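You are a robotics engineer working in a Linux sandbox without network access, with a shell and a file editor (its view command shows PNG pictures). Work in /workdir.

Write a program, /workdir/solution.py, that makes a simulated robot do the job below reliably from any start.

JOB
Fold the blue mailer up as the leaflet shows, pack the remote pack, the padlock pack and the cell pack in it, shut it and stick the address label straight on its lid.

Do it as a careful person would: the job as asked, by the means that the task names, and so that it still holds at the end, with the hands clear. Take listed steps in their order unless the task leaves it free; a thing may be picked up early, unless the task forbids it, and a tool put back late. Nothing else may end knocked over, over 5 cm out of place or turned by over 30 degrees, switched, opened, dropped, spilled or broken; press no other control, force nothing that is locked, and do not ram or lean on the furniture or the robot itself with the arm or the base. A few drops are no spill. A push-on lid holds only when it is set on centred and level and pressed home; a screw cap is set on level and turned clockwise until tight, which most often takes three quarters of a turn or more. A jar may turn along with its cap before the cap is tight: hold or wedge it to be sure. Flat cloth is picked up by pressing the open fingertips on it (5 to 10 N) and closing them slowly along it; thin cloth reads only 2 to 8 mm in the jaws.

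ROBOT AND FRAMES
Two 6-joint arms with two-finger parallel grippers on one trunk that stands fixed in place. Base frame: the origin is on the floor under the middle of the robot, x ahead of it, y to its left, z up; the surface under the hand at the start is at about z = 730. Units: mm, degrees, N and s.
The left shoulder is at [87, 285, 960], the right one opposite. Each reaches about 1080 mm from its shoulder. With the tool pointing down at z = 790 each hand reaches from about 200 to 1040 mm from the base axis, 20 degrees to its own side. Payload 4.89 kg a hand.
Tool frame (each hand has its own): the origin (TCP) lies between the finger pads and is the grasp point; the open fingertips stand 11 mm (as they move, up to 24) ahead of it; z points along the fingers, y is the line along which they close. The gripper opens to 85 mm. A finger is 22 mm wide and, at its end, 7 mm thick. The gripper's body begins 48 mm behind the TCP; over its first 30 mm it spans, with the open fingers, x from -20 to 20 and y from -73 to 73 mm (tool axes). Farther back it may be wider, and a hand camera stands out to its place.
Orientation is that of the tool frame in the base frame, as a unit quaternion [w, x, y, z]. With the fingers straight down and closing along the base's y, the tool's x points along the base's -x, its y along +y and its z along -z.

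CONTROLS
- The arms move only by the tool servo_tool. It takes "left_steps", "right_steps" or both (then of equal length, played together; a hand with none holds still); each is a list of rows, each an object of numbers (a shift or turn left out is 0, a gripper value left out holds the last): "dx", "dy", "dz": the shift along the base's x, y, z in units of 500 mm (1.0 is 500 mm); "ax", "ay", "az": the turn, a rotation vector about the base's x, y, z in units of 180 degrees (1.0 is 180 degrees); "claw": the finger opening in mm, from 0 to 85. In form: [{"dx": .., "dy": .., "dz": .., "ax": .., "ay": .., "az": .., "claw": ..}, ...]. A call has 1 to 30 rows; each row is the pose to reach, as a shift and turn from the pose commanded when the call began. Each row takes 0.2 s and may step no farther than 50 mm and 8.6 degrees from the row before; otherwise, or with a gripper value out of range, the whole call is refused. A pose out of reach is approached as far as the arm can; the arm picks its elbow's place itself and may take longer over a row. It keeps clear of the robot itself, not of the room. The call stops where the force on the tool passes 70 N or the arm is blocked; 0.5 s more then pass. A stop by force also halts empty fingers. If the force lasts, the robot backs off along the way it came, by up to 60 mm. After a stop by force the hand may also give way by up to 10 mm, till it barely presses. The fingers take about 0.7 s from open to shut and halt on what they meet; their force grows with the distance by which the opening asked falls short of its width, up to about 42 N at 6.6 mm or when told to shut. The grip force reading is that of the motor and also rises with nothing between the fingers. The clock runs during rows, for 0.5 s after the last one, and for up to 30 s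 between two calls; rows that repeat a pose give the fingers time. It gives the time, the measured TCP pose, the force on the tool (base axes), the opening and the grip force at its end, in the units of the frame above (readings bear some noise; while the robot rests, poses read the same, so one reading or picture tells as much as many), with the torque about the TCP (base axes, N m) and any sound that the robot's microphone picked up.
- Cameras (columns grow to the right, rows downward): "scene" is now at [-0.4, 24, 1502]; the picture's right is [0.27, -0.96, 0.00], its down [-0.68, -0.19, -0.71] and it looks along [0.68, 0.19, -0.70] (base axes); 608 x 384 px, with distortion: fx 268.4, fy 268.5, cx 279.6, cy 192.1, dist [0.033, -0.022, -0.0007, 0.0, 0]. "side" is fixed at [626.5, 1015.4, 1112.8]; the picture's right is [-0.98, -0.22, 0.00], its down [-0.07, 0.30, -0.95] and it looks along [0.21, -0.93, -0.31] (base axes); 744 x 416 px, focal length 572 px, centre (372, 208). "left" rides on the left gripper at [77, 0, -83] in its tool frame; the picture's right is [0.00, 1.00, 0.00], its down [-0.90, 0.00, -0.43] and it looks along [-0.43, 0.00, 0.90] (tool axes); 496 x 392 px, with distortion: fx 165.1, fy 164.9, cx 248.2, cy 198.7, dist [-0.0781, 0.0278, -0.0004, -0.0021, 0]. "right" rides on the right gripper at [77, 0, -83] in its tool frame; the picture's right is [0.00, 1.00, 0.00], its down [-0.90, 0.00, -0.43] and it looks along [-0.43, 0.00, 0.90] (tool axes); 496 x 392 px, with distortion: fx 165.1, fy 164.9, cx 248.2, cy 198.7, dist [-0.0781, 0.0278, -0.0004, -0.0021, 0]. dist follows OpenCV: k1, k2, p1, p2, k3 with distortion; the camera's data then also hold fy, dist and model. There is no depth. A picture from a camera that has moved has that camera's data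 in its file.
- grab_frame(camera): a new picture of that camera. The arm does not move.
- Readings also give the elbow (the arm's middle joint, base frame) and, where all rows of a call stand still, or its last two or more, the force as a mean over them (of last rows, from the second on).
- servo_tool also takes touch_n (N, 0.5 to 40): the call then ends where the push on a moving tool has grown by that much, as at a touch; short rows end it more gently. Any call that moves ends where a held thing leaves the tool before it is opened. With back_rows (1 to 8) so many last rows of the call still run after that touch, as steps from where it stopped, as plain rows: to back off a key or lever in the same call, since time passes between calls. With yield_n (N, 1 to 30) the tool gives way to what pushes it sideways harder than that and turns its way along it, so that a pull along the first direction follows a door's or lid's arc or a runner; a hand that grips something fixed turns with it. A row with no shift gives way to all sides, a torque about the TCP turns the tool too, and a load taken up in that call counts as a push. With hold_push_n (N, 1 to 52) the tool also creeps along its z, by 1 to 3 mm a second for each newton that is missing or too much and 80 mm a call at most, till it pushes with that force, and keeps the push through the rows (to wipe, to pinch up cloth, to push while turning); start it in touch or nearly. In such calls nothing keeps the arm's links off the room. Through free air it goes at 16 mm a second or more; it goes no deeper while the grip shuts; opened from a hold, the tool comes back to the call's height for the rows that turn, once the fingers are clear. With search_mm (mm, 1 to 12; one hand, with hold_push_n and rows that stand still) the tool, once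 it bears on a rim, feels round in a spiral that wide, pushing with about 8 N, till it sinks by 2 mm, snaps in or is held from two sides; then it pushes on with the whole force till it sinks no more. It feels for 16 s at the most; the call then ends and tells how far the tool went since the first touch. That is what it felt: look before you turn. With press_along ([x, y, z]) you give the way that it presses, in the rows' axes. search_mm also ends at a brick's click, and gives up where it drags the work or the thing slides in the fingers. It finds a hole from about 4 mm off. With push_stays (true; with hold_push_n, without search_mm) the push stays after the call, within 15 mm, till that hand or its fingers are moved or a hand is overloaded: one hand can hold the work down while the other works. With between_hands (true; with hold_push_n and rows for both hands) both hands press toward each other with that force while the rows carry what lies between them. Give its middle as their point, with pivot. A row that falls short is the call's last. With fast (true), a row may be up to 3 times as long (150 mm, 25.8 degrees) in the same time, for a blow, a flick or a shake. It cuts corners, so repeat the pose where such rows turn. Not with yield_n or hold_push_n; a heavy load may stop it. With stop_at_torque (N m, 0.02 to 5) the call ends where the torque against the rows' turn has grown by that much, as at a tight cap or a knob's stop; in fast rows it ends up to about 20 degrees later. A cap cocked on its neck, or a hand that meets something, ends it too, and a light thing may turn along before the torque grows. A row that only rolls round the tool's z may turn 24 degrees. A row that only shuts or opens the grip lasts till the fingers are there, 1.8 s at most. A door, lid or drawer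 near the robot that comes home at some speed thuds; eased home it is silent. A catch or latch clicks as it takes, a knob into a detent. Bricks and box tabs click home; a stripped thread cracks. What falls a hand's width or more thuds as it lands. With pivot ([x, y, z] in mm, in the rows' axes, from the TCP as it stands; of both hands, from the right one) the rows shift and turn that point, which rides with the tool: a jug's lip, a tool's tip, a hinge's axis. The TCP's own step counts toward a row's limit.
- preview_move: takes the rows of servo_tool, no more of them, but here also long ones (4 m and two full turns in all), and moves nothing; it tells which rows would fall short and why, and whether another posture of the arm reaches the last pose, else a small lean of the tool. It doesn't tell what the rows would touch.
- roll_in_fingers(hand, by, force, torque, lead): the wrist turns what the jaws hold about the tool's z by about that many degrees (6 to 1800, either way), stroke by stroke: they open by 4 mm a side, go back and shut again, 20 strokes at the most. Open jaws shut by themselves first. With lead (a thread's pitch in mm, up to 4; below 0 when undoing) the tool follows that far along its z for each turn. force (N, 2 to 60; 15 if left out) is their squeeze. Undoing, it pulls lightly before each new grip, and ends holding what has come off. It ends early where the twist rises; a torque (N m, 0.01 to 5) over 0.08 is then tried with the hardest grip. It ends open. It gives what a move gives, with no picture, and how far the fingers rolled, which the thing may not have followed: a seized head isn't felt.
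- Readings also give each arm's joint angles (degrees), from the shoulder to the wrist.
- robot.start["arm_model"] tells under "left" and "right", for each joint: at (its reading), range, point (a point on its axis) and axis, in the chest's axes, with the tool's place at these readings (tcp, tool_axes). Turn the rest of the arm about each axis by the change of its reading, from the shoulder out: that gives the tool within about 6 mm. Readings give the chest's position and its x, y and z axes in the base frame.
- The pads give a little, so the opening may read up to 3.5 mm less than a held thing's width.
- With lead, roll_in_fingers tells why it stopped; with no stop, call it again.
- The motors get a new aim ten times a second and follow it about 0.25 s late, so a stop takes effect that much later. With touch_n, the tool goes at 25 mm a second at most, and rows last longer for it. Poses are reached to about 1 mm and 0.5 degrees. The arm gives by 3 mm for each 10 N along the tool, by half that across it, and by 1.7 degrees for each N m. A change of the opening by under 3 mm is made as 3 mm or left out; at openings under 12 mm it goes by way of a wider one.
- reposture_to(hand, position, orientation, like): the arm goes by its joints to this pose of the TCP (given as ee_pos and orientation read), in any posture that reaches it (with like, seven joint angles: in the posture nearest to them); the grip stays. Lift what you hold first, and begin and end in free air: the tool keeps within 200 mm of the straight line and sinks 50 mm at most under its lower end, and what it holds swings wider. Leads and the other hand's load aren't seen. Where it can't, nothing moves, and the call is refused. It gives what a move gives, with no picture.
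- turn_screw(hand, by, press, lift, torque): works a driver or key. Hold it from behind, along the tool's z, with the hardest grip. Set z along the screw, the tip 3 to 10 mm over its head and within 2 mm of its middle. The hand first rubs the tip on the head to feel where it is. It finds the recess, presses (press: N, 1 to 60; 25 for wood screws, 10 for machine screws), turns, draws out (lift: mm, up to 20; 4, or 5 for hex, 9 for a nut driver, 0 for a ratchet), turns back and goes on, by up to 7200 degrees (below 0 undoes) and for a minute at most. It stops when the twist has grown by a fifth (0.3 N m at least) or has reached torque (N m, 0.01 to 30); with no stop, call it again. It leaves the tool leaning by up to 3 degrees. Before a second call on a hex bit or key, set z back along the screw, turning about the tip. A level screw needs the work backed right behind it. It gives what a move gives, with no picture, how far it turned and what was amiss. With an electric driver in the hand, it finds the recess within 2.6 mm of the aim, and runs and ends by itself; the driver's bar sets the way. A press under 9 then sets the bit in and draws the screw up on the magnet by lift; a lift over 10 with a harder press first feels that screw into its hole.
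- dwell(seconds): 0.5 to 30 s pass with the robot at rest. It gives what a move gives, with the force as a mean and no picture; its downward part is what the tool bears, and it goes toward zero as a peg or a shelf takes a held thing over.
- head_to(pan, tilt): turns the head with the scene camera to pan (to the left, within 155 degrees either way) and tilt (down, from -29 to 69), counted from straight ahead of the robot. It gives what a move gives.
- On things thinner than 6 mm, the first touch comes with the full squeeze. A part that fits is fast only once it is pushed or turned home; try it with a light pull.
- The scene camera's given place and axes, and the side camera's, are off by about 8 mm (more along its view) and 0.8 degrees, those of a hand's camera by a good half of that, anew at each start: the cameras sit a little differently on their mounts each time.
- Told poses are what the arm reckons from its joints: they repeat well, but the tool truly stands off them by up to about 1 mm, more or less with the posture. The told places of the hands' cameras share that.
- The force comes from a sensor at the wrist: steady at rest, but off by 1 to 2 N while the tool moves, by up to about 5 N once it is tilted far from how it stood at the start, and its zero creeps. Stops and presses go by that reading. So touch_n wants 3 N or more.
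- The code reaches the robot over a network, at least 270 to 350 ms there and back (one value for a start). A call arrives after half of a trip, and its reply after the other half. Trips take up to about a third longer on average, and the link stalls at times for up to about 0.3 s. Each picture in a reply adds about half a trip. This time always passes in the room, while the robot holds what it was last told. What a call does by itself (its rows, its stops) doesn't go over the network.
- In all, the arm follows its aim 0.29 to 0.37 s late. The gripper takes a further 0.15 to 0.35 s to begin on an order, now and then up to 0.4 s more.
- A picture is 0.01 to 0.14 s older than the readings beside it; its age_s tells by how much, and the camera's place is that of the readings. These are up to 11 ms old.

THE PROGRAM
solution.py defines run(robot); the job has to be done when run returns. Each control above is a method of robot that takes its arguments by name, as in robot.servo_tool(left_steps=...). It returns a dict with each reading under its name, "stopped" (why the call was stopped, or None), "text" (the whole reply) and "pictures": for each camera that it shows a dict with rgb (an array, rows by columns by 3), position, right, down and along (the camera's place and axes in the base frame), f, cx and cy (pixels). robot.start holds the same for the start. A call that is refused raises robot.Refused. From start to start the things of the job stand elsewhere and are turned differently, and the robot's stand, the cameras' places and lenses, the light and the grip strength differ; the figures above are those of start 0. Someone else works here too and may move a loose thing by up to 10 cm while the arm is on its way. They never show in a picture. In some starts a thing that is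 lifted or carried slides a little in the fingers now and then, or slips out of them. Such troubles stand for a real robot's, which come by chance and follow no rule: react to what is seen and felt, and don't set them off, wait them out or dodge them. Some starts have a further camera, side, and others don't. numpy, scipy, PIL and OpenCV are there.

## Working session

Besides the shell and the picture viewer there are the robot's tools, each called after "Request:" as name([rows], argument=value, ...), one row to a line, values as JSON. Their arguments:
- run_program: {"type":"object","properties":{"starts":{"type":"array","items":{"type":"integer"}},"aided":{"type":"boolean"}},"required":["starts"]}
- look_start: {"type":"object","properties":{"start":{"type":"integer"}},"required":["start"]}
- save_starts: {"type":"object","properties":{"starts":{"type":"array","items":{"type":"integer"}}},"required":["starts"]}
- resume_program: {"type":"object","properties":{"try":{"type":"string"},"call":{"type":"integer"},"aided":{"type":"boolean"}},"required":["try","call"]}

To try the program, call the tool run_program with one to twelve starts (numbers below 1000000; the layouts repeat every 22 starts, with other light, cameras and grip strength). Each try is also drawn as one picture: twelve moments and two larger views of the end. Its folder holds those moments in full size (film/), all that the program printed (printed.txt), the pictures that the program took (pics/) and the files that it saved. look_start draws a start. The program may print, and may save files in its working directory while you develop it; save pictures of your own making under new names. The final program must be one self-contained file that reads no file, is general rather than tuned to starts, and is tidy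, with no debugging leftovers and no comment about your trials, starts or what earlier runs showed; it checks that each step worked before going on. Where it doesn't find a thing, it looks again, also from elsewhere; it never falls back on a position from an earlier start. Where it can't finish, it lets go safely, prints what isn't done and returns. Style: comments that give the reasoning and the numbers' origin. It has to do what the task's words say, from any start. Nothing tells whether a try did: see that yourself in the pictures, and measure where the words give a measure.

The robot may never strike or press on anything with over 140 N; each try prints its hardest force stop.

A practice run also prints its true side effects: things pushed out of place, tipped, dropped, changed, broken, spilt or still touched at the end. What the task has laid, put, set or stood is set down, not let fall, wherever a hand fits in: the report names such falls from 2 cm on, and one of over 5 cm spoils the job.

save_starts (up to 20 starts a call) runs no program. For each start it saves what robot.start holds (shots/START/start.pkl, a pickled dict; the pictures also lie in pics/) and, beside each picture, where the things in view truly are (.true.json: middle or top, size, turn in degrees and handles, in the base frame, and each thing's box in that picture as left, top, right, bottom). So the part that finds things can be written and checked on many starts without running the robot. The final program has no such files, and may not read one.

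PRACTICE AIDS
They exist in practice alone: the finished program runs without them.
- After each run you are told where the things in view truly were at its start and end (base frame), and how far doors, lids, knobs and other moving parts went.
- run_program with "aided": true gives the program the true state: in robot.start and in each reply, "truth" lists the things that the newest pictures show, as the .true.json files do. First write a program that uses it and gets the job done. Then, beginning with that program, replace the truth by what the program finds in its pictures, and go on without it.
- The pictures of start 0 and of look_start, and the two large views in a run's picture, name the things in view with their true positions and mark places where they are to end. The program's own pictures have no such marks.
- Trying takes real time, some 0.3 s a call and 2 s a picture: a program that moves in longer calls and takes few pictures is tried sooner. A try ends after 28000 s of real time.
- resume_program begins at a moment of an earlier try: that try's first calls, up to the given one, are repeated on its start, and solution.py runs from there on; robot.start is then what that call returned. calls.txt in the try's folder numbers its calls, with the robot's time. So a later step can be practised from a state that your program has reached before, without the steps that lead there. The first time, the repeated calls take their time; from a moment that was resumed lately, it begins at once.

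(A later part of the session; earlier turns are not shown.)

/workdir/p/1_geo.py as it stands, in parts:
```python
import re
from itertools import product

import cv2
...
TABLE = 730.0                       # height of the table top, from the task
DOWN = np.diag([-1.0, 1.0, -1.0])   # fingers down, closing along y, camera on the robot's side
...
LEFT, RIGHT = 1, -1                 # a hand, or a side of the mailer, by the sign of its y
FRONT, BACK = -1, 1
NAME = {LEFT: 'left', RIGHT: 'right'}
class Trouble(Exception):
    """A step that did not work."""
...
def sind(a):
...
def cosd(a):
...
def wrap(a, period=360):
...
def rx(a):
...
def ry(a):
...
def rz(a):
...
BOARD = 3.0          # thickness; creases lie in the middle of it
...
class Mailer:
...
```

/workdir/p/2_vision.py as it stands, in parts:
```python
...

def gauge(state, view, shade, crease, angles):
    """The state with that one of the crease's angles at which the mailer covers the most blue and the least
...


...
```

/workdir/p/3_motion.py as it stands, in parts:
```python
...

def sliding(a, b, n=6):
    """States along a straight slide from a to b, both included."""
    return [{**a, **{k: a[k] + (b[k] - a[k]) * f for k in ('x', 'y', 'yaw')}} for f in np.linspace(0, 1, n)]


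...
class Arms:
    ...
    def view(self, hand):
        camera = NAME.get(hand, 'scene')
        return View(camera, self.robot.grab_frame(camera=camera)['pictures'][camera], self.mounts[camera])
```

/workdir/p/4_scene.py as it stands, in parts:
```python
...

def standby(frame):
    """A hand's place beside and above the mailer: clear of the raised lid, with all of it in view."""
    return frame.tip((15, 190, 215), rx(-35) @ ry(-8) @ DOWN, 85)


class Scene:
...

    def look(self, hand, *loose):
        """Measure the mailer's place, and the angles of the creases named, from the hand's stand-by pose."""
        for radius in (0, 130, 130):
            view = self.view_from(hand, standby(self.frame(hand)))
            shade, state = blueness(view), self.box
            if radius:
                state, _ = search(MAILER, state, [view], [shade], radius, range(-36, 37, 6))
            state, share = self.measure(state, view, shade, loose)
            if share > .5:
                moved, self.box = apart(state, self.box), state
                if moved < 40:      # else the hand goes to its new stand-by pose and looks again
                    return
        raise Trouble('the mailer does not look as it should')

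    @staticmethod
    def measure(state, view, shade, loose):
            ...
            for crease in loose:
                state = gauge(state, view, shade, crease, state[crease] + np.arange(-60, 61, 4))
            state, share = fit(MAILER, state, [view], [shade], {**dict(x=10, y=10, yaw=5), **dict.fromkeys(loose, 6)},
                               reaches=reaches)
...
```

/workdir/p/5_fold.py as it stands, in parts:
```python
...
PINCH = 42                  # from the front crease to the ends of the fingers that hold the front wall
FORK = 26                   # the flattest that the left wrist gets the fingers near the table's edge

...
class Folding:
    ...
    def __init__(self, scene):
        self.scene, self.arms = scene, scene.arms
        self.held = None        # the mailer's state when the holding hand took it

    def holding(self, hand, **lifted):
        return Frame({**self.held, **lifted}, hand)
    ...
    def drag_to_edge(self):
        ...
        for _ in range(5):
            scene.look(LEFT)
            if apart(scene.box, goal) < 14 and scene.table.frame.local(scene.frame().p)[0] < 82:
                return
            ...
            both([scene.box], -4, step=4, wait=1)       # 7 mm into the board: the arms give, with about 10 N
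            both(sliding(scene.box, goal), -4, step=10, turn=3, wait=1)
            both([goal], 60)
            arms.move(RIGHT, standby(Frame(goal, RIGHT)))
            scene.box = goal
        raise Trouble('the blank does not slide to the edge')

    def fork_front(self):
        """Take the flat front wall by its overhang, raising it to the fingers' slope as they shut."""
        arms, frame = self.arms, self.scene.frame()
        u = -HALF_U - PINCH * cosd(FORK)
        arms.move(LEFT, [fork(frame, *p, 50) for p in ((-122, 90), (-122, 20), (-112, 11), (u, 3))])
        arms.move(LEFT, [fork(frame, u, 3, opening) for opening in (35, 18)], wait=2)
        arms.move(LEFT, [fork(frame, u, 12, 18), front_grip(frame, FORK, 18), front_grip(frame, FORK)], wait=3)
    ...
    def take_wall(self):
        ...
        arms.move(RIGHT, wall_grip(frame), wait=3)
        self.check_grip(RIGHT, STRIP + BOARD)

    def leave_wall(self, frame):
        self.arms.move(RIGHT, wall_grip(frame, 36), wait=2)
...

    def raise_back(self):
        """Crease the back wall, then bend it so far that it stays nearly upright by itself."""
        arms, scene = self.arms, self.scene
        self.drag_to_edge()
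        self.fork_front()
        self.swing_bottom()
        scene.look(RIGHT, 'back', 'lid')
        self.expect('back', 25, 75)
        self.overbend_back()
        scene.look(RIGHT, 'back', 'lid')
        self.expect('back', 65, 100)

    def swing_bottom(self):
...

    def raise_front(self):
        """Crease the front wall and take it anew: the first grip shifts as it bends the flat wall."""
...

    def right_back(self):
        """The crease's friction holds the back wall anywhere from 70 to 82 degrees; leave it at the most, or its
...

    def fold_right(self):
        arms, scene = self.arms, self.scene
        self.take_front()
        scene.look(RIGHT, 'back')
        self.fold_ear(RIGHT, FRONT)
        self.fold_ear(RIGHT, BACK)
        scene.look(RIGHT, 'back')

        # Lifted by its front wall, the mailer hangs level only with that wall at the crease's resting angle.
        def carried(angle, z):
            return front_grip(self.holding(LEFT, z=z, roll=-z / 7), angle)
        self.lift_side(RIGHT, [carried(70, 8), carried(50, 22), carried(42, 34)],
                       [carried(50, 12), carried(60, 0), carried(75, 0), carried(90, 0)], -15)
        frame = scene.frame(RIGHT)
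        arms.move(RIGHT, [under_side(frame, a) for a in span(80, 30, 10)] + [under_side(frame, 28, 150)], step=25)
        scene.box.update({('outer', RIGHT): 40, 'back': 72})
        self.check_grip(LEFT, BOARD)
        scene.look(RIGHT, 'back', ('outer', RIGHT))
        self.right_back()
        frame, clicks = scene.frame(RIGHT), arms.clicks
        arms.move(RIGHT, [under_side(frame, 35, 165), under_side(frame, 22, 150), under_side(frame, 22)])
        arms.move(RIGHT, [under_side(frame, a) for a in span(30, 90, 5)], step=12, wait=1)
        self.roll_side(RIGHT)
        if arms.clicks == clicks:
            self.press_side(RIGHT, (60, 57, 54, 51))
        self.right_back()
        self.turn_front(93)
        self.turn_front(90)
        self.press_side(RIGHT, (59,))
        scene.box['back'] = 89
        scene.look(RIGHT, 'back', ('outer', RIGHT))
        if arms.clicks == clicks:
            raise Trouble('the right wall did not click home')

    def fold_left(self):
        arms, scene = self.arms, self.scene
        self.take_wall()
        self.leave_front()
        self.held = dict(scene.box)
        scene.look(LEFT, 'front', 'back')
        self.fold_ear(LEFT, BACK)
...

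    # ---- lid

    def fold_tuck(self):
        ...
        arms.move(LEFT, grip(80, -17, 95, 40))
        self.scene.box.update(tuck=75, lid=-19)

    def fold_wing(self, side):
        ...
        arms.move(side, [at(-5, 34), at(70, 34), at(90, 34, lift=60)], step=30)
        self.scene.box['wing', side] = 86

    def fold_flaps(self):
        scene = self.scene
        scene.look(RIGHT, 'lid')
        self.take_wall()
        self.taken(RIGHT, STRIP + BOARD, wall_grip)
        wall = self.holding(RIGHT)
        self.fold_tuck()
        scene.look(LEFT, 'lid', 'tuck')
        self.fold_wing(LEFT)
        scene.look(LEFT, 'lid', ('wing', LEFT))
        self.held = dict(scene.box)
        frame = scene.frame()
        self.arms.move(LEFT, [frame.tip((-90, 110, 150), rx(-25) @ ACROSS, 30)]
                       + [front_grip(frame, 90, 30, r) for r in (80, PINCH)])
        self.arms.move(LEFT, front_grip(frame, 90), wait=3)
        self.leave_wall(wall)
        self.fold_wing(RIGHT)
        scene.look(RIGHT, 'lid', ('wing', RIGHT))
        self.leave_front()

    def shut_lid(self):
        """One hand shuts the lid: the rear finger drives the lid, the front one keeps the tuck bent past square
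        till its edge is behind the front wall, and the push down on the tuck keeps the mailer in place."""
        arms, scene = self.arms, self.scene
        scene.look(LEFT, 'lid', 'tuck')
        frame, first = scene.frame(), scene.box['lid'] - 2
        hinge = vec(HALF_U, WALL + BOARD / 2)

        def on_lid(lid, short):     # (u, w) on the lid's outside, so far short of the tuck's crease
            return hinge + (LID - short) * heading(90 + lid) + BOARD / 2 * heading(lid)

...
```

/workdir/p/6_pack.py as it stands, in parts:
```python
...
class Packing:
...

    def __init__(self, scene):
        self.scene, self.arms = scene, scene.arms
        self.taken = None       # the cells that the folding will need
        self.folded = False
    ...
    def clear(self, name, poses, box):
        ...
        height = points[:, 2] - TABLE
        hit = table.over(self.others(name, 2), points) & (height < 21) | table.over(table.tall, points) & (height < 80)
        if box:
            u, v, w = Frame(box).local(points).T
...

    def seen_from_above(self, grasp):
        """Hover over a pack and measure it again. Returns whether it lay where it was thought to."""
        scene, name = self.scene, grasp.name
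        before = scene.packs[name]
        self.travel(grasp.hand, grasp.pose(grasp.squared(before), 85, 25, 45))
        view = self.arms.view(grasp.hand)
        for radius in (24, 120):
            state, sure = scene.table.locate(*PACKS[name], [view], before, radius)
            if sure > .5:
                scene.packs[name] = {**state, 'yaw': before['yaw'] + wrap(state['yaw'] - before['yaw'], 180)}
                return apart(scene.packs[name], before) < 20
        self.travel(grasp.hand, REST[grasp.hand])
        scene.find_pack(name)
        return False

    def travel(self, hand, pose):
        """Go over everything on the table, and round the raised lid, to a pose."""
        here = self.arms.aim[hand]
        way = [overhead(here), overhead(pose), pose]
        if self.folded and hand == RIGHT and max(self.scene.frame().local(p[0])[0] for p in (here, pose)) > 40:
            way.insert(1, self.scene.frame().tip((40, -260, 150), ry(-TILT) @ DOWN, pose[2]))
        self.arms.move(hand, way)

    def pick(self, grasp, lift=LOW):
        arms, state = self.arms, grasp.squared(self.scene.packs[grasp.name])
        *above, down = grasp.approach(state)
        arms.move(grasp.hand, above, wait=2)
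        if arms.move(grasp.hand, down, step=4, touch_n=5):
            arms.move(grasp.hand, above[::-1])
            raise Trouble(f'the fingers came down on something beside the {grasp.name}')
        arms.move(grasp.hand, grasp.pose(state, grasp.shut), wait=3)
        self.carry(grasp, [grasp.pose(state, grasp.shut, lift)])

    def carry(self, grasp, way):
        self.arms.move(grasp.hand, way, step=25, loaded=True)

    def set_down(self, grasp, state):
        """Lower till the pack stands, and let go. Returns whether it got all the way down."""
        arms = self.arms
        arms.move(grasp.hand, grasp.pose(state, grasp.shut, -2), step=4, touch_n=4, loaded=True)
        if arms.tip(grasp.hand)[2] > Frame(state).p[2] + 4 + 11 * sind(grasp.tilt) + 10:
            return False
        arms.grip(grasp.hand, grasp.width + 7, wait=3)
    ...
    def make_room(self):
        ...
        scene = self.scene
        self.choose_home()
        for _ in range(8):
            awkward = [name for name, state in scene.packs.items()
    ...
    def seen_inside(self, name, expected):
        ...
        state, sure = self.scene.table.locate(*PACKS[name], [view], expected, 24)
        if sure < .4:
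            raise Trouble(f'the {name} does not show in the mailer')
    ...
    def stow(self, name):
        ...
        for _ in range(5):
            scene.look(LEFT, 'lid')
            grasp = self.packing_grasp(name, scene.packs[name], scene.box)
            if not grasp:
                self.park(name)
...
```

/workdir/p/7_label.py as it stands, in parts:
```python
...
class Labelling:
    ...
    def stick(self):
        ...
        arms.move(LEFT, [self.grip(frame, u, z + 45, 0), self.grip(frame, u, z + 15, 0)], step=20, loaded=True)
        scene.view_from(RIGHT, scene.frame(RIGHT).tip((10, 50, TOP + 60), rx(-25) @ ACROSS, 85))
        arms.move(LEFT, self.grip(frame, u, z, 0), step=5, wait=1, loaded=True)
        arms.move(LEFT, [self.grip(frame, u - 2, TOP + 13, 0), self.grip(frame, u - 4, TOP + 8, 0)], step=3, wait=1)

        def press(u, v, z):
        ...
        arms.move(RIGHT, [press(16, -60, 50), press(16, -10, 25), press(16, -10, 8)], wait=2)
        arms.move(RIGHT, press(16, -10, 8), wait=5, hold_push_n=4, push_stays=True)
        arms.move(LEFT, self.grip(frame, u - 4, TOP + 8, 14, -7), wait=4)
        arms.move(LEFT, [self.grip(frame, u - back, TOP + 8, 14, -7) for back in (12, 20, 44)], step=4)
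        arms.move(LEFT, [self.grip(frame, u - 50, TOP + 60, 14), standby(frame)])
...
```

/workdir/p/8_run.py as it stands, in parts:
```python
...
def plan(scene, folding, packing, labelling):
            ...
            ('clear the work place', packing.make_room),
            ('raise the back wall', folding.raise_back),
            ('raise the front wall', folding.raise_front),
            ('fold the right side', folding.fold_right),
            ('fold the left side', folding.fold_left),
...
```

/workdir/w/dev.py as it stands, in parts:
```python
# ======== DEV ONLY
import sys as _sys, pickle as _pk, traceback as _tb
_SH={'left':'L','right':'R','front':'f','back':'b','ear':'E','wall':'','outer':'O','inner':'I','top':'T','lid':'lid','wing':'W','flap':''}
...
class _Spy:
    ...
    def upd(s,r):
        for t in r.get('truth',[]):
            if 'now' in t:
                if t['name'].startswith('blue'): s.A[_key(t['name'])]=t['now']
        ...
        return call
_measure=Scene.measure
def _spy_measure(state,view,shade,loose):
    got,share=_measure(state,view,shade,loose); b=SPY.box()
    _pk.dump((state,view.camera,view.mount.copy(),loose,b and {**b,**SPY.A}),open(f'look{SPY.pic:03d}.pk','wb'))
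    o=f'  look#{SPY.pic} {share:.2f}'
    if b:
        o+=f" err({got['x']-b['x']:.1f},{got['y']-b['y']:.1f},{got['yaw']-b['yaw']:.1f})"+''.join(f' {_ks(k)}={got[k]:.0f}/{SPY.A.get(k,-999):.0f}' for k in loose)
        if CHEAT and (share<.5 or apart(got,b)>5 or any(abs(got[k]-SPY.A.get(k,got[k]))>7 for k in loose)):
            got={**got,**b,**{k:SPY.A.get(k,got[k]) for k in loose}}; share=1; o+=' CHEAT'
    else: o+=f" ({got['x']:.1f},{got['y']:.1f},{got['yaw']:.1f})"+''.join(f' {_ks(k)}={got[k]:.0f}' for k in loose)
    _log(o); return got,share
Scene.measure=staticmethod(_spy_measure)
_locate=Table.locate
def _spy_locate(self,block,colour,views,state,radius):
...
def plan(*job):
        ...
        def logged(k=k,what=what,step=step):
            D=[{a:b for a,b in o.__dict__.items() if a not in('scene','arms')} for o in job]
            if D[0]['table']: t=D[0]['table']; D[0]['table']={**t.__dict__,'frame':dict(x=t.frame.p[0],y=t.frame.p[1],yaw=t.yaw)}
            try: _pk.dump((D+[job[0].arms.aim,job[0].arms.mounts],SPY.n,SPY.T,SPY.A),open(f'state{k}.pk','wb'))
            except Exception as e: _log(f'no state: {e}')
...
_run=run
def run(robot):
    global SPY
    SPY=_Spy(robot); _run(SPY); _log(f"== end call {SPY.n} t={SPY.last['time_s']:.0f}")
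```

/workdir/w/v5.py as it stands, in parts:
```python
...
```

View /workdir/w/m.jpg

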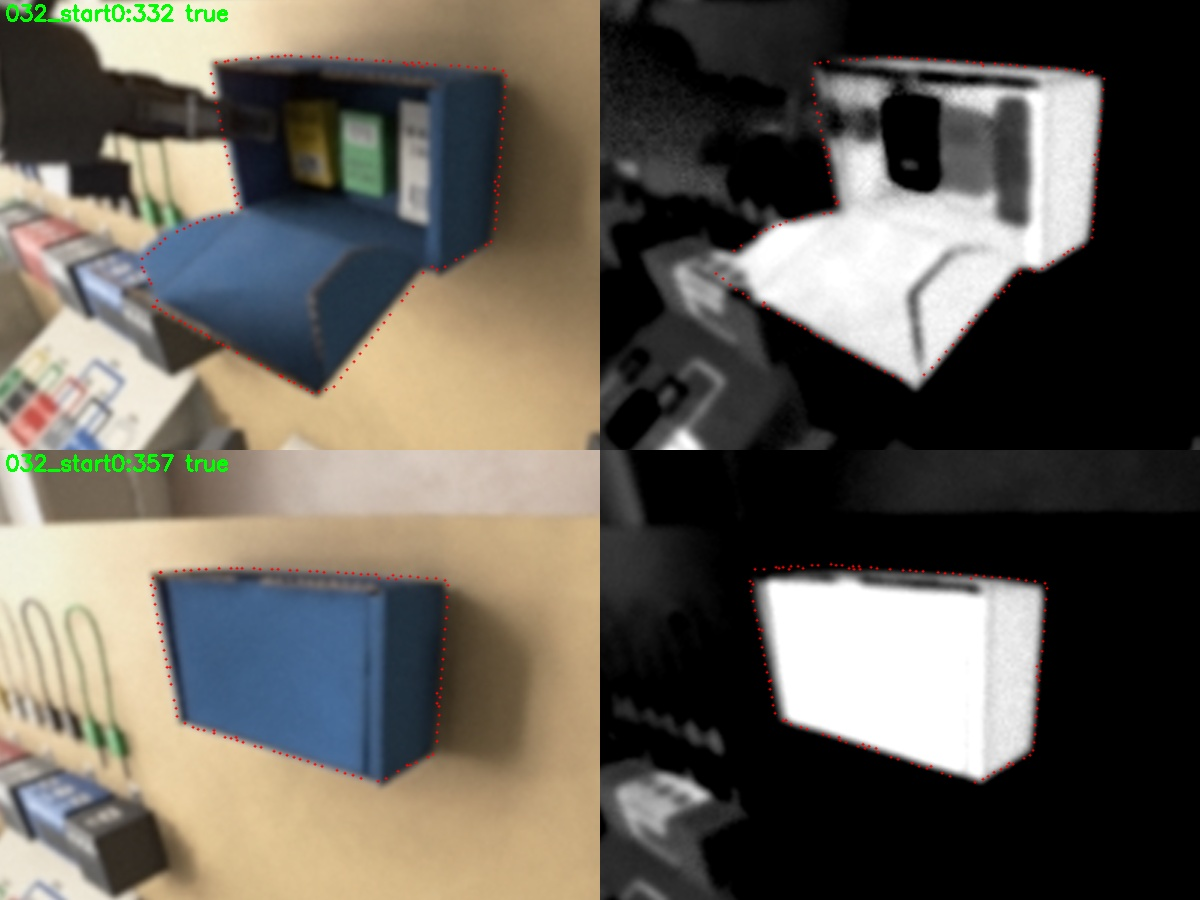

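```bash
cd /workdir; python - <<'E'
def sub(f,a,b):
    s=open(f).read(); assert s.count(a)==1,(f,a,s.count(a)); open(f,'w').write(s.replace(a,b))
f='p/3_motion.py'
sub(f,'''def sliding(a, b, n=6):
    """States along a straight slide from a to b, both included."""
    return [{**a, **{k: a[k] + (b[k] - a[k]) * f for k in ('x', 'y', 'yaw')}} for f in np.linspace(0, 1, n)]
''','''def sliding(a, b, n=6, share=1.0):
    """n states along a straight slide from a on, for this share of the way to b."""
    return [{**a, **{k: a[k] + (b[k] - a[k]) * f for k in ('x', 'y', 'yaw')}} for f in np.linspace(0, share, n)]
''')
sub(f,'''        return View(camera, self.robot.grab_frame(camera=camera)['pictures'][camera], self.mounts[camera])
''','''        return View(camera, self.robot.grab_frame(camera=camera)['pictures'][camera], self.mounts[camera])
''')
f='p/4_scene.py'
sub(f,'''        for radius in (0, 130, 130):
            view = self.view_from(hand, standby(self.frame(hand)))
            shade, state = blueness(view), self.box
            if radius:
                state, _ = search(MAILER, state, [view], [shade], radius, range(-36, 37, 6))
            state, share = self.measure(state, view, shade, loose)
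            if share > .5:
                moved, self.box = apart(state, self.box), state
                if moved < 40:      # else the hand goes to its new stand-by pose and looks again
                    return
        raise Trouble('the mailer does not look as it should')
''','''        rise = 0
        for _ in range(4):
            view = self.view_from(hand, standby(self.frame(hand), rise))
            shade = blueness(view)
            # Someone may have moved it, and a wrong place still fits in part: so always search as well.
            found, _ = search(MAILER, self.box, [view], [shade], 130, range(-36, 37, 6))
            guesses = [self.box] + ([found] if apart(found, self.box) > 12 else [])
            state, share = max((self.measure(guess, view, shade, loose) for guess in guesses), key=lambda t: t[1])
            if share < .4:
                rise += 40
                continue
            moved, self.box = apart(state, self.box), state
            if moved < 40:      # else the hand goes to its new stand-by pose and looks again
                return
        raise Trouble('the mailer does not look as it should')
''')
sub(f,'''def standby(frame):''','''def standby(frame, rise=0):''')
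sub(f,'''frame.tip((15, 190, 215), rx(-35)''','''frame.tip((15, 190 + rise / 2, 215 + rise), rx(-35)''')
sub(f,'''    def look(self, hand, *loose):''','''    def let_go(self):
        """Open each hand a little, draw it back along its fingers and lead it out sideways to its rest."""
        arms = self.arms
        for hand in NAME:
            p, R = arms.measured(hand)
            opening = max(arms.aim[hand][2], min(arms.width(hand) + 20, 85))
            way = [(p - 70 * R[:, 2], R, opening)] if p[2] < TABLE + 200 else []
            if self.box and way:
                frame = self.frame(hand)
                _, v, w = frame.local(way[0][0])
                way.append((way[0][0] + frame.R @ (0, hand * max(200 - v, 0), max(170 - w, 0)), R, opening))
            arms.resync([hand])
            for pose in [(p, R, opening)] + way + [REST[hand]]:
                with suppress(Trouble, arms.robot.Refused):     # each later leg is still worth trying
                    arms.move(hand, pose, step=25, wait=2)

    def look(self, hand, *loose):''')
sub('p/1_geo.py','import re\n','import re\nfrom contextlib import suppress\n')
f='p/5_fold.py'
sub(f,'''            both(sliding(scene.box, goal), -4, step=10, turn=3, wait=1)
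            both([goal], 60)
''','''            # The fingers slip on the board by nearly a third of their way, so they go that much farther.
            way = sliding(scene.box, goal, share=1 + min(.4, 35 / apart(scene.box, goal)))
            both(way, -4, step=10, turn=3, wait=1)
            both(way[-1:], 60)
''')
sub(f,'''            scene.box = goal
''','''            scene.box.update(goal)
''')
sub(f,'''    def raise_back(self):
        """Crease the back wall, then bend it so far that it stays nearly upright by itself."""
        arms, scene = self.arms, self.scene
        self.drag_to_edge()
        self.fork_front()
        self.swing_bottom()
        scene.look(RIGHT, 'back', 'lid')
        self.expect('back', 25, 75)
        self.overbend_back()
        scene.look(RIGHT, 'back', 'lid')
        self.expect('back', 65, 100)
''','''    def raise_ends(self):
        """Bend the back wall so far that it stays nearly upright by itself, then crease the front wall."""
        scene = self.scene
        if 'front' in scene.box:        # begun before
            scene.look(RIGHT, 'back', 'front', 'lid')
        if scene.box.get('front', 0) < 32:
            self.drag_to_edge()
            self.fork_front()
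            if scene.box['back'] < 25:
                self.swing_bottom()
                scene.look(RIGHT, 'back', 'lid')
                self.expect('back', 25, 75)
            if scene.box['back'] < 65:
                self.overbend_back()
                scene.look(RIGHT, 'back', 'lid')
                self.expect('back', 65, 100)
            # The grip shifts as it bends the flat wall, so it is given up and later taken anew.
            self.turn_front(98)
            self.turn_front(54)
            self.leave_front()
            scene.look(RIGHT, 'front', 'back')
        self.expect('front', 32, 75)
''')
s=open(f).read(); a=s.index('    def raise_front(self):'); b=s.index('    def right_back(self):'); open(f,'w').write(s[:a]+s[b:])
sub(f,'''        arms, frame = self.arms, self.scene.frame()
        u = -HALF_U - PINCH * cosd(FORK)
''','''        arms, frame = self.arms, self.scene.frame()
        self.scene.box = {'front': 0, 'back': 0, 'lid': 0, **self.scene.box}
        u = -HALF_U - PINCH * cosd(FORK)
''')
s=open(f).read(); a=s.index('    def fold_right(self):'); b=s.index('    # ---- lid')
s=s[:a]+'''    def fold_right(self):
        arms, scene, outer = self.arms, self.scene, ('outer', RIGHT)
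        scene.box.setdefault(outer, 0)
        scene.look(RIGHT, 'front', 'back', outer)
        self.take_front()
        if scene.box[outer] < 20:
            scene.look(RIGHT, 'back')
            self.fold_ear(RIGHT, FRONT)
            self.fold_ear(RIGHT, BACK)
            scene.look(RIGHT, 'back')

            # Lifted by its front wall, the mailer hangs level only with that wall at the crease's resting angle.
            def carried(angle, z):
                return front_grip(self.holding(LEFT, z=z, roll=-z / 7), angle)
            self.lift_side(RIGHT, [carried(70, 8), carried(50, 22), carried(42, 34)],
                           [carried(50, 12), carried(60, 0), carried(75, 0), carried(90, 0)], -15)
            frame = scene.frame(RIGHT)
            arms.move(RIGHT, [under_side(frame, a) for a in span(80, 30, 10)] + [under_side(frame, 28, 150)], step=25)
            scene.box.update({outer: 40, 'back': 72})
            self.check_grip(LEFT, BOARD)
            scene.look(RIGHT, 'back', outer)
            self.expect(outer, 20, 60)
        clicks = arms.clicks
        if scene.box[outer] < 75:
            self.right_back()
            frame = scene.frame(RIGHT)
            arms.move(RIGHT, [under_side(frame, 35, 165), under_side(frame, 22, 150), under_side(frame, 22)])
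            arms.move(RIGHT, [under_side(frame, a) for a in span(30, 90, 5)], step=12, wait=1)
            self.roll_side(RIGHT)
        self.latch(RIGHT, clicks)
        self.right_back()
        self.turn_front(93)
        self.turn_front(90)
        self.press_side(RIGHT, (SEATED,))
        self.leave_front()
        scene.box.update(front=89.5, back=89.5)
        scene.look(RIGHT, outer)
        self.expect(outer, 75, 110)
        scene.box[outer] = 90

    def latch(self, side, clicks):
        """Press on the rolled wall till its tab clicks, unless it has since `clicks` were counted."""
        if self.arms.clicks == clicks and side not in self.latched:
            self.press_side(side, (60, 57, 54, 51))
            if self.arms.clicks == clicks:
                raise Trouble(f'the {NAME[side]} wall did not click home')
        self.latched.add(side)

    def fold_left(self):
        arms, scene, outer = self.arms, self.scene, ('outer', LEFT)
        scene.box.setdefault(outer, 0)
        scene.look(LEFT, outer)
        self.take_wall()
        clicks = arms.clicks
        if scene.box[outer] < 20:
            scene.look(LEFT)
            self.fold_ear(LEFT, BACK)
            self.fold_ear(LEFT, FRONT)
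            scene.look(LEFT)

            def rolled(angle):      # about the right wall's foot
                return wall_grip(self.holding(RIGHT, z=HALF_V * sind(angle), roll=angle))
            clicks = arms.clicks
            self.lift_side(LEFT, [rolled(0), rolled(5), rolled(10)], [rolled(5), rolled(0)], 0)
            self.roll_side(LEFT)
        self.latch(LEFT, clicks)
        self.press_side(LEFT, (SEATED,))
        self.leave_wall(self.holding(RIGHT))
        scene.look(LEFT, outer)
        self.expect(outer, 75, 110)
        scene.box.update({outer: 90, 'lid': 0})

    def bring_home(self):
        """Slide the open mailer back to the work place, if someone has moved it."""
        self.scene.look(LEFT)
        if apart(self.scene.box, self.scene.home) > 25:
            self.take_wall()
            self.leave_wall(self.holding(RIGHT))
            self.scene.look(LEFT)

'''+s[b:]
open(f,'w').write(s)
sub(f,'''        self.check_grip(RIGHT, STRIP + BOARD)

''','''        self.taken(RIGHT, STRIP + BOARD, wall_grip)

''')
sub(f,'''FORK = 26 ''','''SEATED = 57                 # pressed to this height, with about 16 N, a side wall's strip lies level
FORK = 26 ''')
sub(f,'''when the holding hand took it
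''','''when the holding hand took it
        self.latched = set()    # the sides whose tabs have clicked
''')
s=open(f).read(); a=s.index('    def fold_flaps(self):'); b=s.index('    def shut_lid(self):')
s=s[:a]+'''    def fold_flaps(self):
        scene = self.scene
        flaps = 'tuck', ('wing', LEFT), ('wing', RIGHT)
        scene.box = {**dict.fromkeys(flaps, 0), **scene.box}
        scene.look(RIGHT, 'lid', *flaps)
        if scene.box['tuck'] < 45 or scene.box['wing', LEFT] < 60:
            self.take_wall()
            if scene.box['tuck'] < 45:
                self.fold_tuck()
                self.confirm(LEFT, 'tuck', 25)
            self.fold_wing(LEFT)
            self.confirm(LEFT, ('wing', LEFT), 20)
            self.leave_wall(self.holding(RIGHT))
        if scene.box['wing', RIGHT] < 60:
            scene.look(LEFT)
            scene.box['front'] = 90
            self.take_front()
            self.fold_wing(RIGHT)
            self.confirm(RIGHT, ('wing', RIGHT), 20)
            self.leave_front()

    def confirm(self, hand, crease, tolerance):
        """Check by eye that a flap rests where its bending should leave it. The board's spring is a better
        guide to the exact angle than the picture, in which these flaps show nearly edge-on."""
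        angle = self.scene.box[crease]
        self.scene.look(hand, crease)
        self.expect(crease, angle - tolerance, angle + tolerance)
        self.scene.box[crease] = angle

'''+s[b:]
open(f,'w').write(s)
sub(f,"self.scene.box.update(tuck=75, lid=-19)","self.scene.box.update(tuck=75, lid=-21)")
sub(f,"self.scene.box['wing', side] = 86","self.scene.box.update({('wing', side): 86, 'lid': -22})")
sub(f,"""        scene.look(LEFT, 'lid', 'tuck')
        frame, first""","""        scene.look(LEFT)
        frame, first""")
sub(f,"scene.box['lid'] - 2\n","scene.box['lid'] - 3\n")
sub(f,"""        scene.look(LEFT, 'lid')
        self.expect('lid', 84, 100)
""","""        self.confirm(LEFT, 'lid', 12)
""")
sub('p/2_vision.py','''def gauge(state, view, shade, crease, angles):''','''def gauge(state, view, shade, crease, angles):''')
f='p/4_scene.py'
sub(f,'''                state = gauge(state, view, shade, crease, state[crease] + np.arange(-60, 61, 4))
''','''                angles = state[crease] + np.arange(-88, 89, 4)
                state = gauge(state, view, shade, crease, angles[(angles > (-40 if crease == 'lid' else -5)) & (angles < 96)])
''')
f='p/6_pack.py'
s=open(f).read(); a=s.index('    def seen_from_above'); b=s.index('    def travel')
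s=s[:a]+'''    def seen_from_above(self, grasp):
        """Hover over a pack and measure it again. Returns whether it lay where it was thought to."""
        scene, name, hand = self.scene, grasp.name, grasp.hand
        before = scene.packs[name]
        hover = grasp.approach(grasp.squared(before))[0]
        # Glare may hide a pack from one side, so there are other sides to look from.
        others = [ROOM.tip((before['x'] - 30, before['y'], 130), ry(-20) @ rz(turn) @ DOWN, 85) for turn in (0, 70, -70)]
        for pose in [hover] + others:
            if pose is hover or self.arms.reaches(hand, [pose]):
                self.travel(hand, pose)
                view = self.arms.view(hand)
                state, sure = max((scene.table.locate(*PACKS[name], [view], before, radius) for radius in (24, 120)),
                                  key=lambda t: t[1])
                if sure > .55:
                    scene.packs[name] = {**state, 'yaw': before['yaw'] + wrap(state['yaw'] - before['yaw'], 180)}
                    if pose is not hover:
                        self.travel(hand, hover)
                    return apart(scene.packs[name], before) < 12
        self.travel(hand, REST[hand])
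        scene.find_pack(name)
        return False

'''+s[b:]
a=s.index('    def pick'); b=s.index('    def set_down')
s=s[:a]+'''    def pick(self, grasp, lift=LOW):
        arms, state = self.arms, grasp.squared(self.scene.packs[grasp.name])
        first, *way = grasp.approach(state)
        arms.move(grasp.hand, first, wait=1)
        if arms.move(grasp.hand, way, step=5, touch_n=6):
            raise Trouble(f'the fingers came down on something beside the {grasp.name}')
        arms.move(grasp.hand, grasp.pose(state, grasp.shut), wait=3)
        self.carry(grasp, [grasp.pose(state, grasp.shut, lift)])

    def holds(self, grasp):
        """Empty jaws reach the opening asked; a pack stops them about 2 mm short of it."""
        return self.arms.width(grasp.hand) > grasp.shut + .8

    def carry(self, grasp, way):
        self.arms.move(grasp.hand, way, step=25, loaded=True)
        if not self.holds(grasp):
            raise Trouble(f'the {grasp.name} is not in the {NAME[grasp.hand]} hand')

'''+s[b:]
s=s.replace('''        hit = table.over(self.others(name, 2), points) & (height < 21) | table.over(table.tall, points) & (height < 80)
''','''        tall = cv2.dilate(np.uint8(table.tall), disc(1)) > 0
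        hit = table.over(self.others(name, 2), points) & (height < 21) | table.over(tall, points) & (height < 80)
''')
s=s.replace('''            scene.look(LEFT, 'lid')
            grasp''','''            self.folding.bring_home()
            grasp''').replace("scene.look(LEFT, 'lid')","scene.look(LEFT)")
s=s.replace('''    def __init__(self, scene):
        self.scene, self.arms = scene, scene.arms
        self.taken''','''    def __init__(self, scene, folding):
        self.scene, self.arms, self.folding = scene, scene.arms, folding
        self.taken''').replace("if sure < .4:","if sure < .3:").replace('''        self.choose_home()
''','''        if not scene.home:
            self.choose_home()
''')
open(f,'w').write(s)
f='p/7_label.py'
sub(f,'''        scene.look(RIGHT, 'lid')
        half''','''        scene.look(RIGHT)
        half''')
sub(f,'''        scene.look(RIGHT, 'lid')
''','''        scene.look(RIGHT)
''')
sub(f,'''        scene.view_from(RIGHT, scene.frame(RIGHT).tip((10, 50, TOP + 60), rx(-25) @ ACROSS, 85))
''','''        scene.view_from(RIGHT, scene.frame(RIGHT).tip((10, 30, TOP + 90), rx(-15) @ ACROSS, 85))
        scene.view_from(RIGHT, scene.frame(RIGHT).tip((40, 70, TOP + 80), rx(-30) @ ry(-5) @ DOWN, 85))
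''')
s=open(f).read()
for k in ("step=5, wait=1, loaded=True)\n","step=3, wait=1)\n","push_stays=True)\n","14, -7), wait=4)\n","step=4)\n"):
    assert s.count(k)==1,k
    s=s.replace(k,k+"        arms.view(LEFT)\n")
open(f,'w').write(s)
f='p/8_run.py'
s=open(f).read()
s=s.replace("""            ('raise the back wall', folding.raise_back),
            ('raise the front wall', folding.raise_front),
""","""            ('raise the back and front walls', folding.raise_ends),
""")
s=s[:s.index('def run')]+'''def run(robot):
    scene = Scene(Arms(robot))
    folding = Folding(scene)
    steps = plan(scene, folding, Packing(scene, folding), Labelling(scene))
    for k, (what, step) in enumerate(steps):
        # Each step begins by looking at how things stand, so after a mishap it can simply be begun again.
        for _ in range(3):
            try:
                step()
                break
            except (Trouble, robot.Refused) as trouble:
                print(f'Could not {what}: {trouble}.')
                scene.let_go()
        else:
            print('Not done:', '; '.join(what for what, _ in steps[k:]))
            return
    scene.let_go()
    print('The mailer is folded, packed, shut and labelled.')
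'''
open(f,'w').write(s)
f='w/dev.py'
sub(f,"if a not in('scene','arms')","if a not in('scene','arms','folding')")
sub(f,'''        for t in r.get('truth',[]):
''','''        if 'truth' in r: s.fresh={_key(t['name']) for t in r['truth'] if 'now' in t and t['name'].startswith('blue')}
        for t in r.get('truth',[]):
''')
s=open(f).read(); a=s.index('_measure=Scene.measure'); b=s.index('_locate=Table.locate')
s=s[:a]+'''_measure=Scene.measure
def _spy_measure(state,view,shade,loose):
    got,share=_measure(state,view,shade,loose); b=SPY.box()
    if getattr(SPY,'seen',0)!=SPY.pic: _pk.dump((state,view.camera,view.mount.copy(),loose,b and {**b,**SPY.A}),open(f'look{SPY.pic:03d}.pk','wb'))
    o=f'  look#{SPY.pic}{"b"*(getattr(SPY,"seen",0)==SPY.pic)} {share:.2f}'; SPY.seen=SPY.pic
    if b:
        o+=f" err({got['x']-b['x']:.1f},{got['y']-b['y']:.1f},{got['yaw']-b['yaw']:.1f})"+''.join(f' {_ks(k)}={got[k]:.0f}/{SPY.A.get(k,-999):.0f}'+'?'*(k not in SPY.fresh) for k in loose)
        if CHEAT and (share<.4 or apart(got,b)>6): got={**got,**b}; share=.9; o+=' CHEAT'
    else: o+=f" ({got['x']:.1f},{got['y']:.1f},{got['yaw']:.1f})"+''.join(f' {_ks(k)}={got[k]:.0f}' for k in loose)
    _log(o); return got,share
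Scene.measure=staticmethod(_spy_measure)
'''+s[b:]
s=s.replace("            try: _pk.dump((D+","            try: _os.path.exists(f'state{k}.pk') or _pk.dump((D+").replace("import sys as _sys,","import sys as _sys, os as _os,")
open(f,'w').write(s)
E
cat w/ts.py; w/build dev "CHEAT=0"
```

```text
import sys,os; sys.path.insert(0,'/workdir/w'); os.chdir('/tmp'); open('log.txt','w')
from sim import Fake
exec(open('/workdir/solution.py').read())
edge,x0,y0=(float(a) for a in sys.argv[1:4]); steps=sys.argv[4:]
r=Fake(x=edge+78,y=y0,edge=edge); SPY=_Spy(r); arms=Arms(SPY); scene=Scene(arms); fo=Folding(scene); SPY.job=[scene]
scene.home=dict(x=x0,y=y0,yaw=0); scene.box=SPY.box()
POSES=[]
mv=Arms.move
def look(self,hand,*loose):
    self.arms.move(hand,standby(self.frame(hand))); self.box.update(SPY.box()); self.box.update({k:SPY.A[k] for k in loose})
Scene.look=look; Folding.drag_to_edge=lambda s:s.scene.look(LEFT)
st=r.servo_tool
def servo(**kw):
    for h in NAME:
        for row in kw.get(NAME[h]+'_steps',[]):
            p,R,_=arms.aim[h]; POSES.append((h,p+500*vec(row['dx'],row['dy'],row['dz']),Rotation.from_rotvec(np.pi*vec(row['ax'],row['ay'],row['az'])).as_matrix()@R,row['claw']))
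    return st(**kw)
r.servo_tool=servo
try:
    arms.move(RIGHT,REST[RIGHT])
    for s in steps:
        try: getattr(fo,s)()
        except Trouble as e: _log('TROUBLE '+str(e))
finally:
    import pickle; pickle.dump(POSES,open('/tmp/poses.pk','wb'))
```

```bash
cd /workdir; time python w/ts.py 600 690 215 raise_ends fold_right fold_left fold_flaps shut_lid 2>&1 | tail -5; grep -E "TROUBLE|click|STOP" /tmp/log.txt | cut -c1-160; tail -3 /tmp/log.txt | cut -c1-200
```

```text
#61 roll_side20 R(0,-90,9)w10 |sound click Ri=90 Rs=90 frontwall~Lpad:8 Rinnerwall~Rpad:2
#67 right_back8 R(53,-104,112)w-0 |sound click Rw=7 lid=6 back=91 frontwall~Lpad:7 Rlidwing~Rpad:2
#100 roll_side20 L(0,90,9)w10 |sound click Li=90 Ls=90 Routerwall~Rpad:30 Rinnerwall~Rpad:24
#132 take_front4 L(-51,35,44)w3 |sound click front=90 M(0,5,2,0,0) frontwall~Lpad:18
TROUBLE the lid panel stands at 28 degrees
#151 shut_lid33 L(-48,0,125)w60 tuck=79 lid=37 M(-23,0,4,0,2) Lpad~lid:0
#152 look1 L(15,190,215)w85 tuck=76 lid=28 back=89 M(-25,1,2,0,0) 
TROUBLE the lid panel stands at 28 degrees
real	1m16.456s
user	1m15.373s
sys	0m0.120s
```

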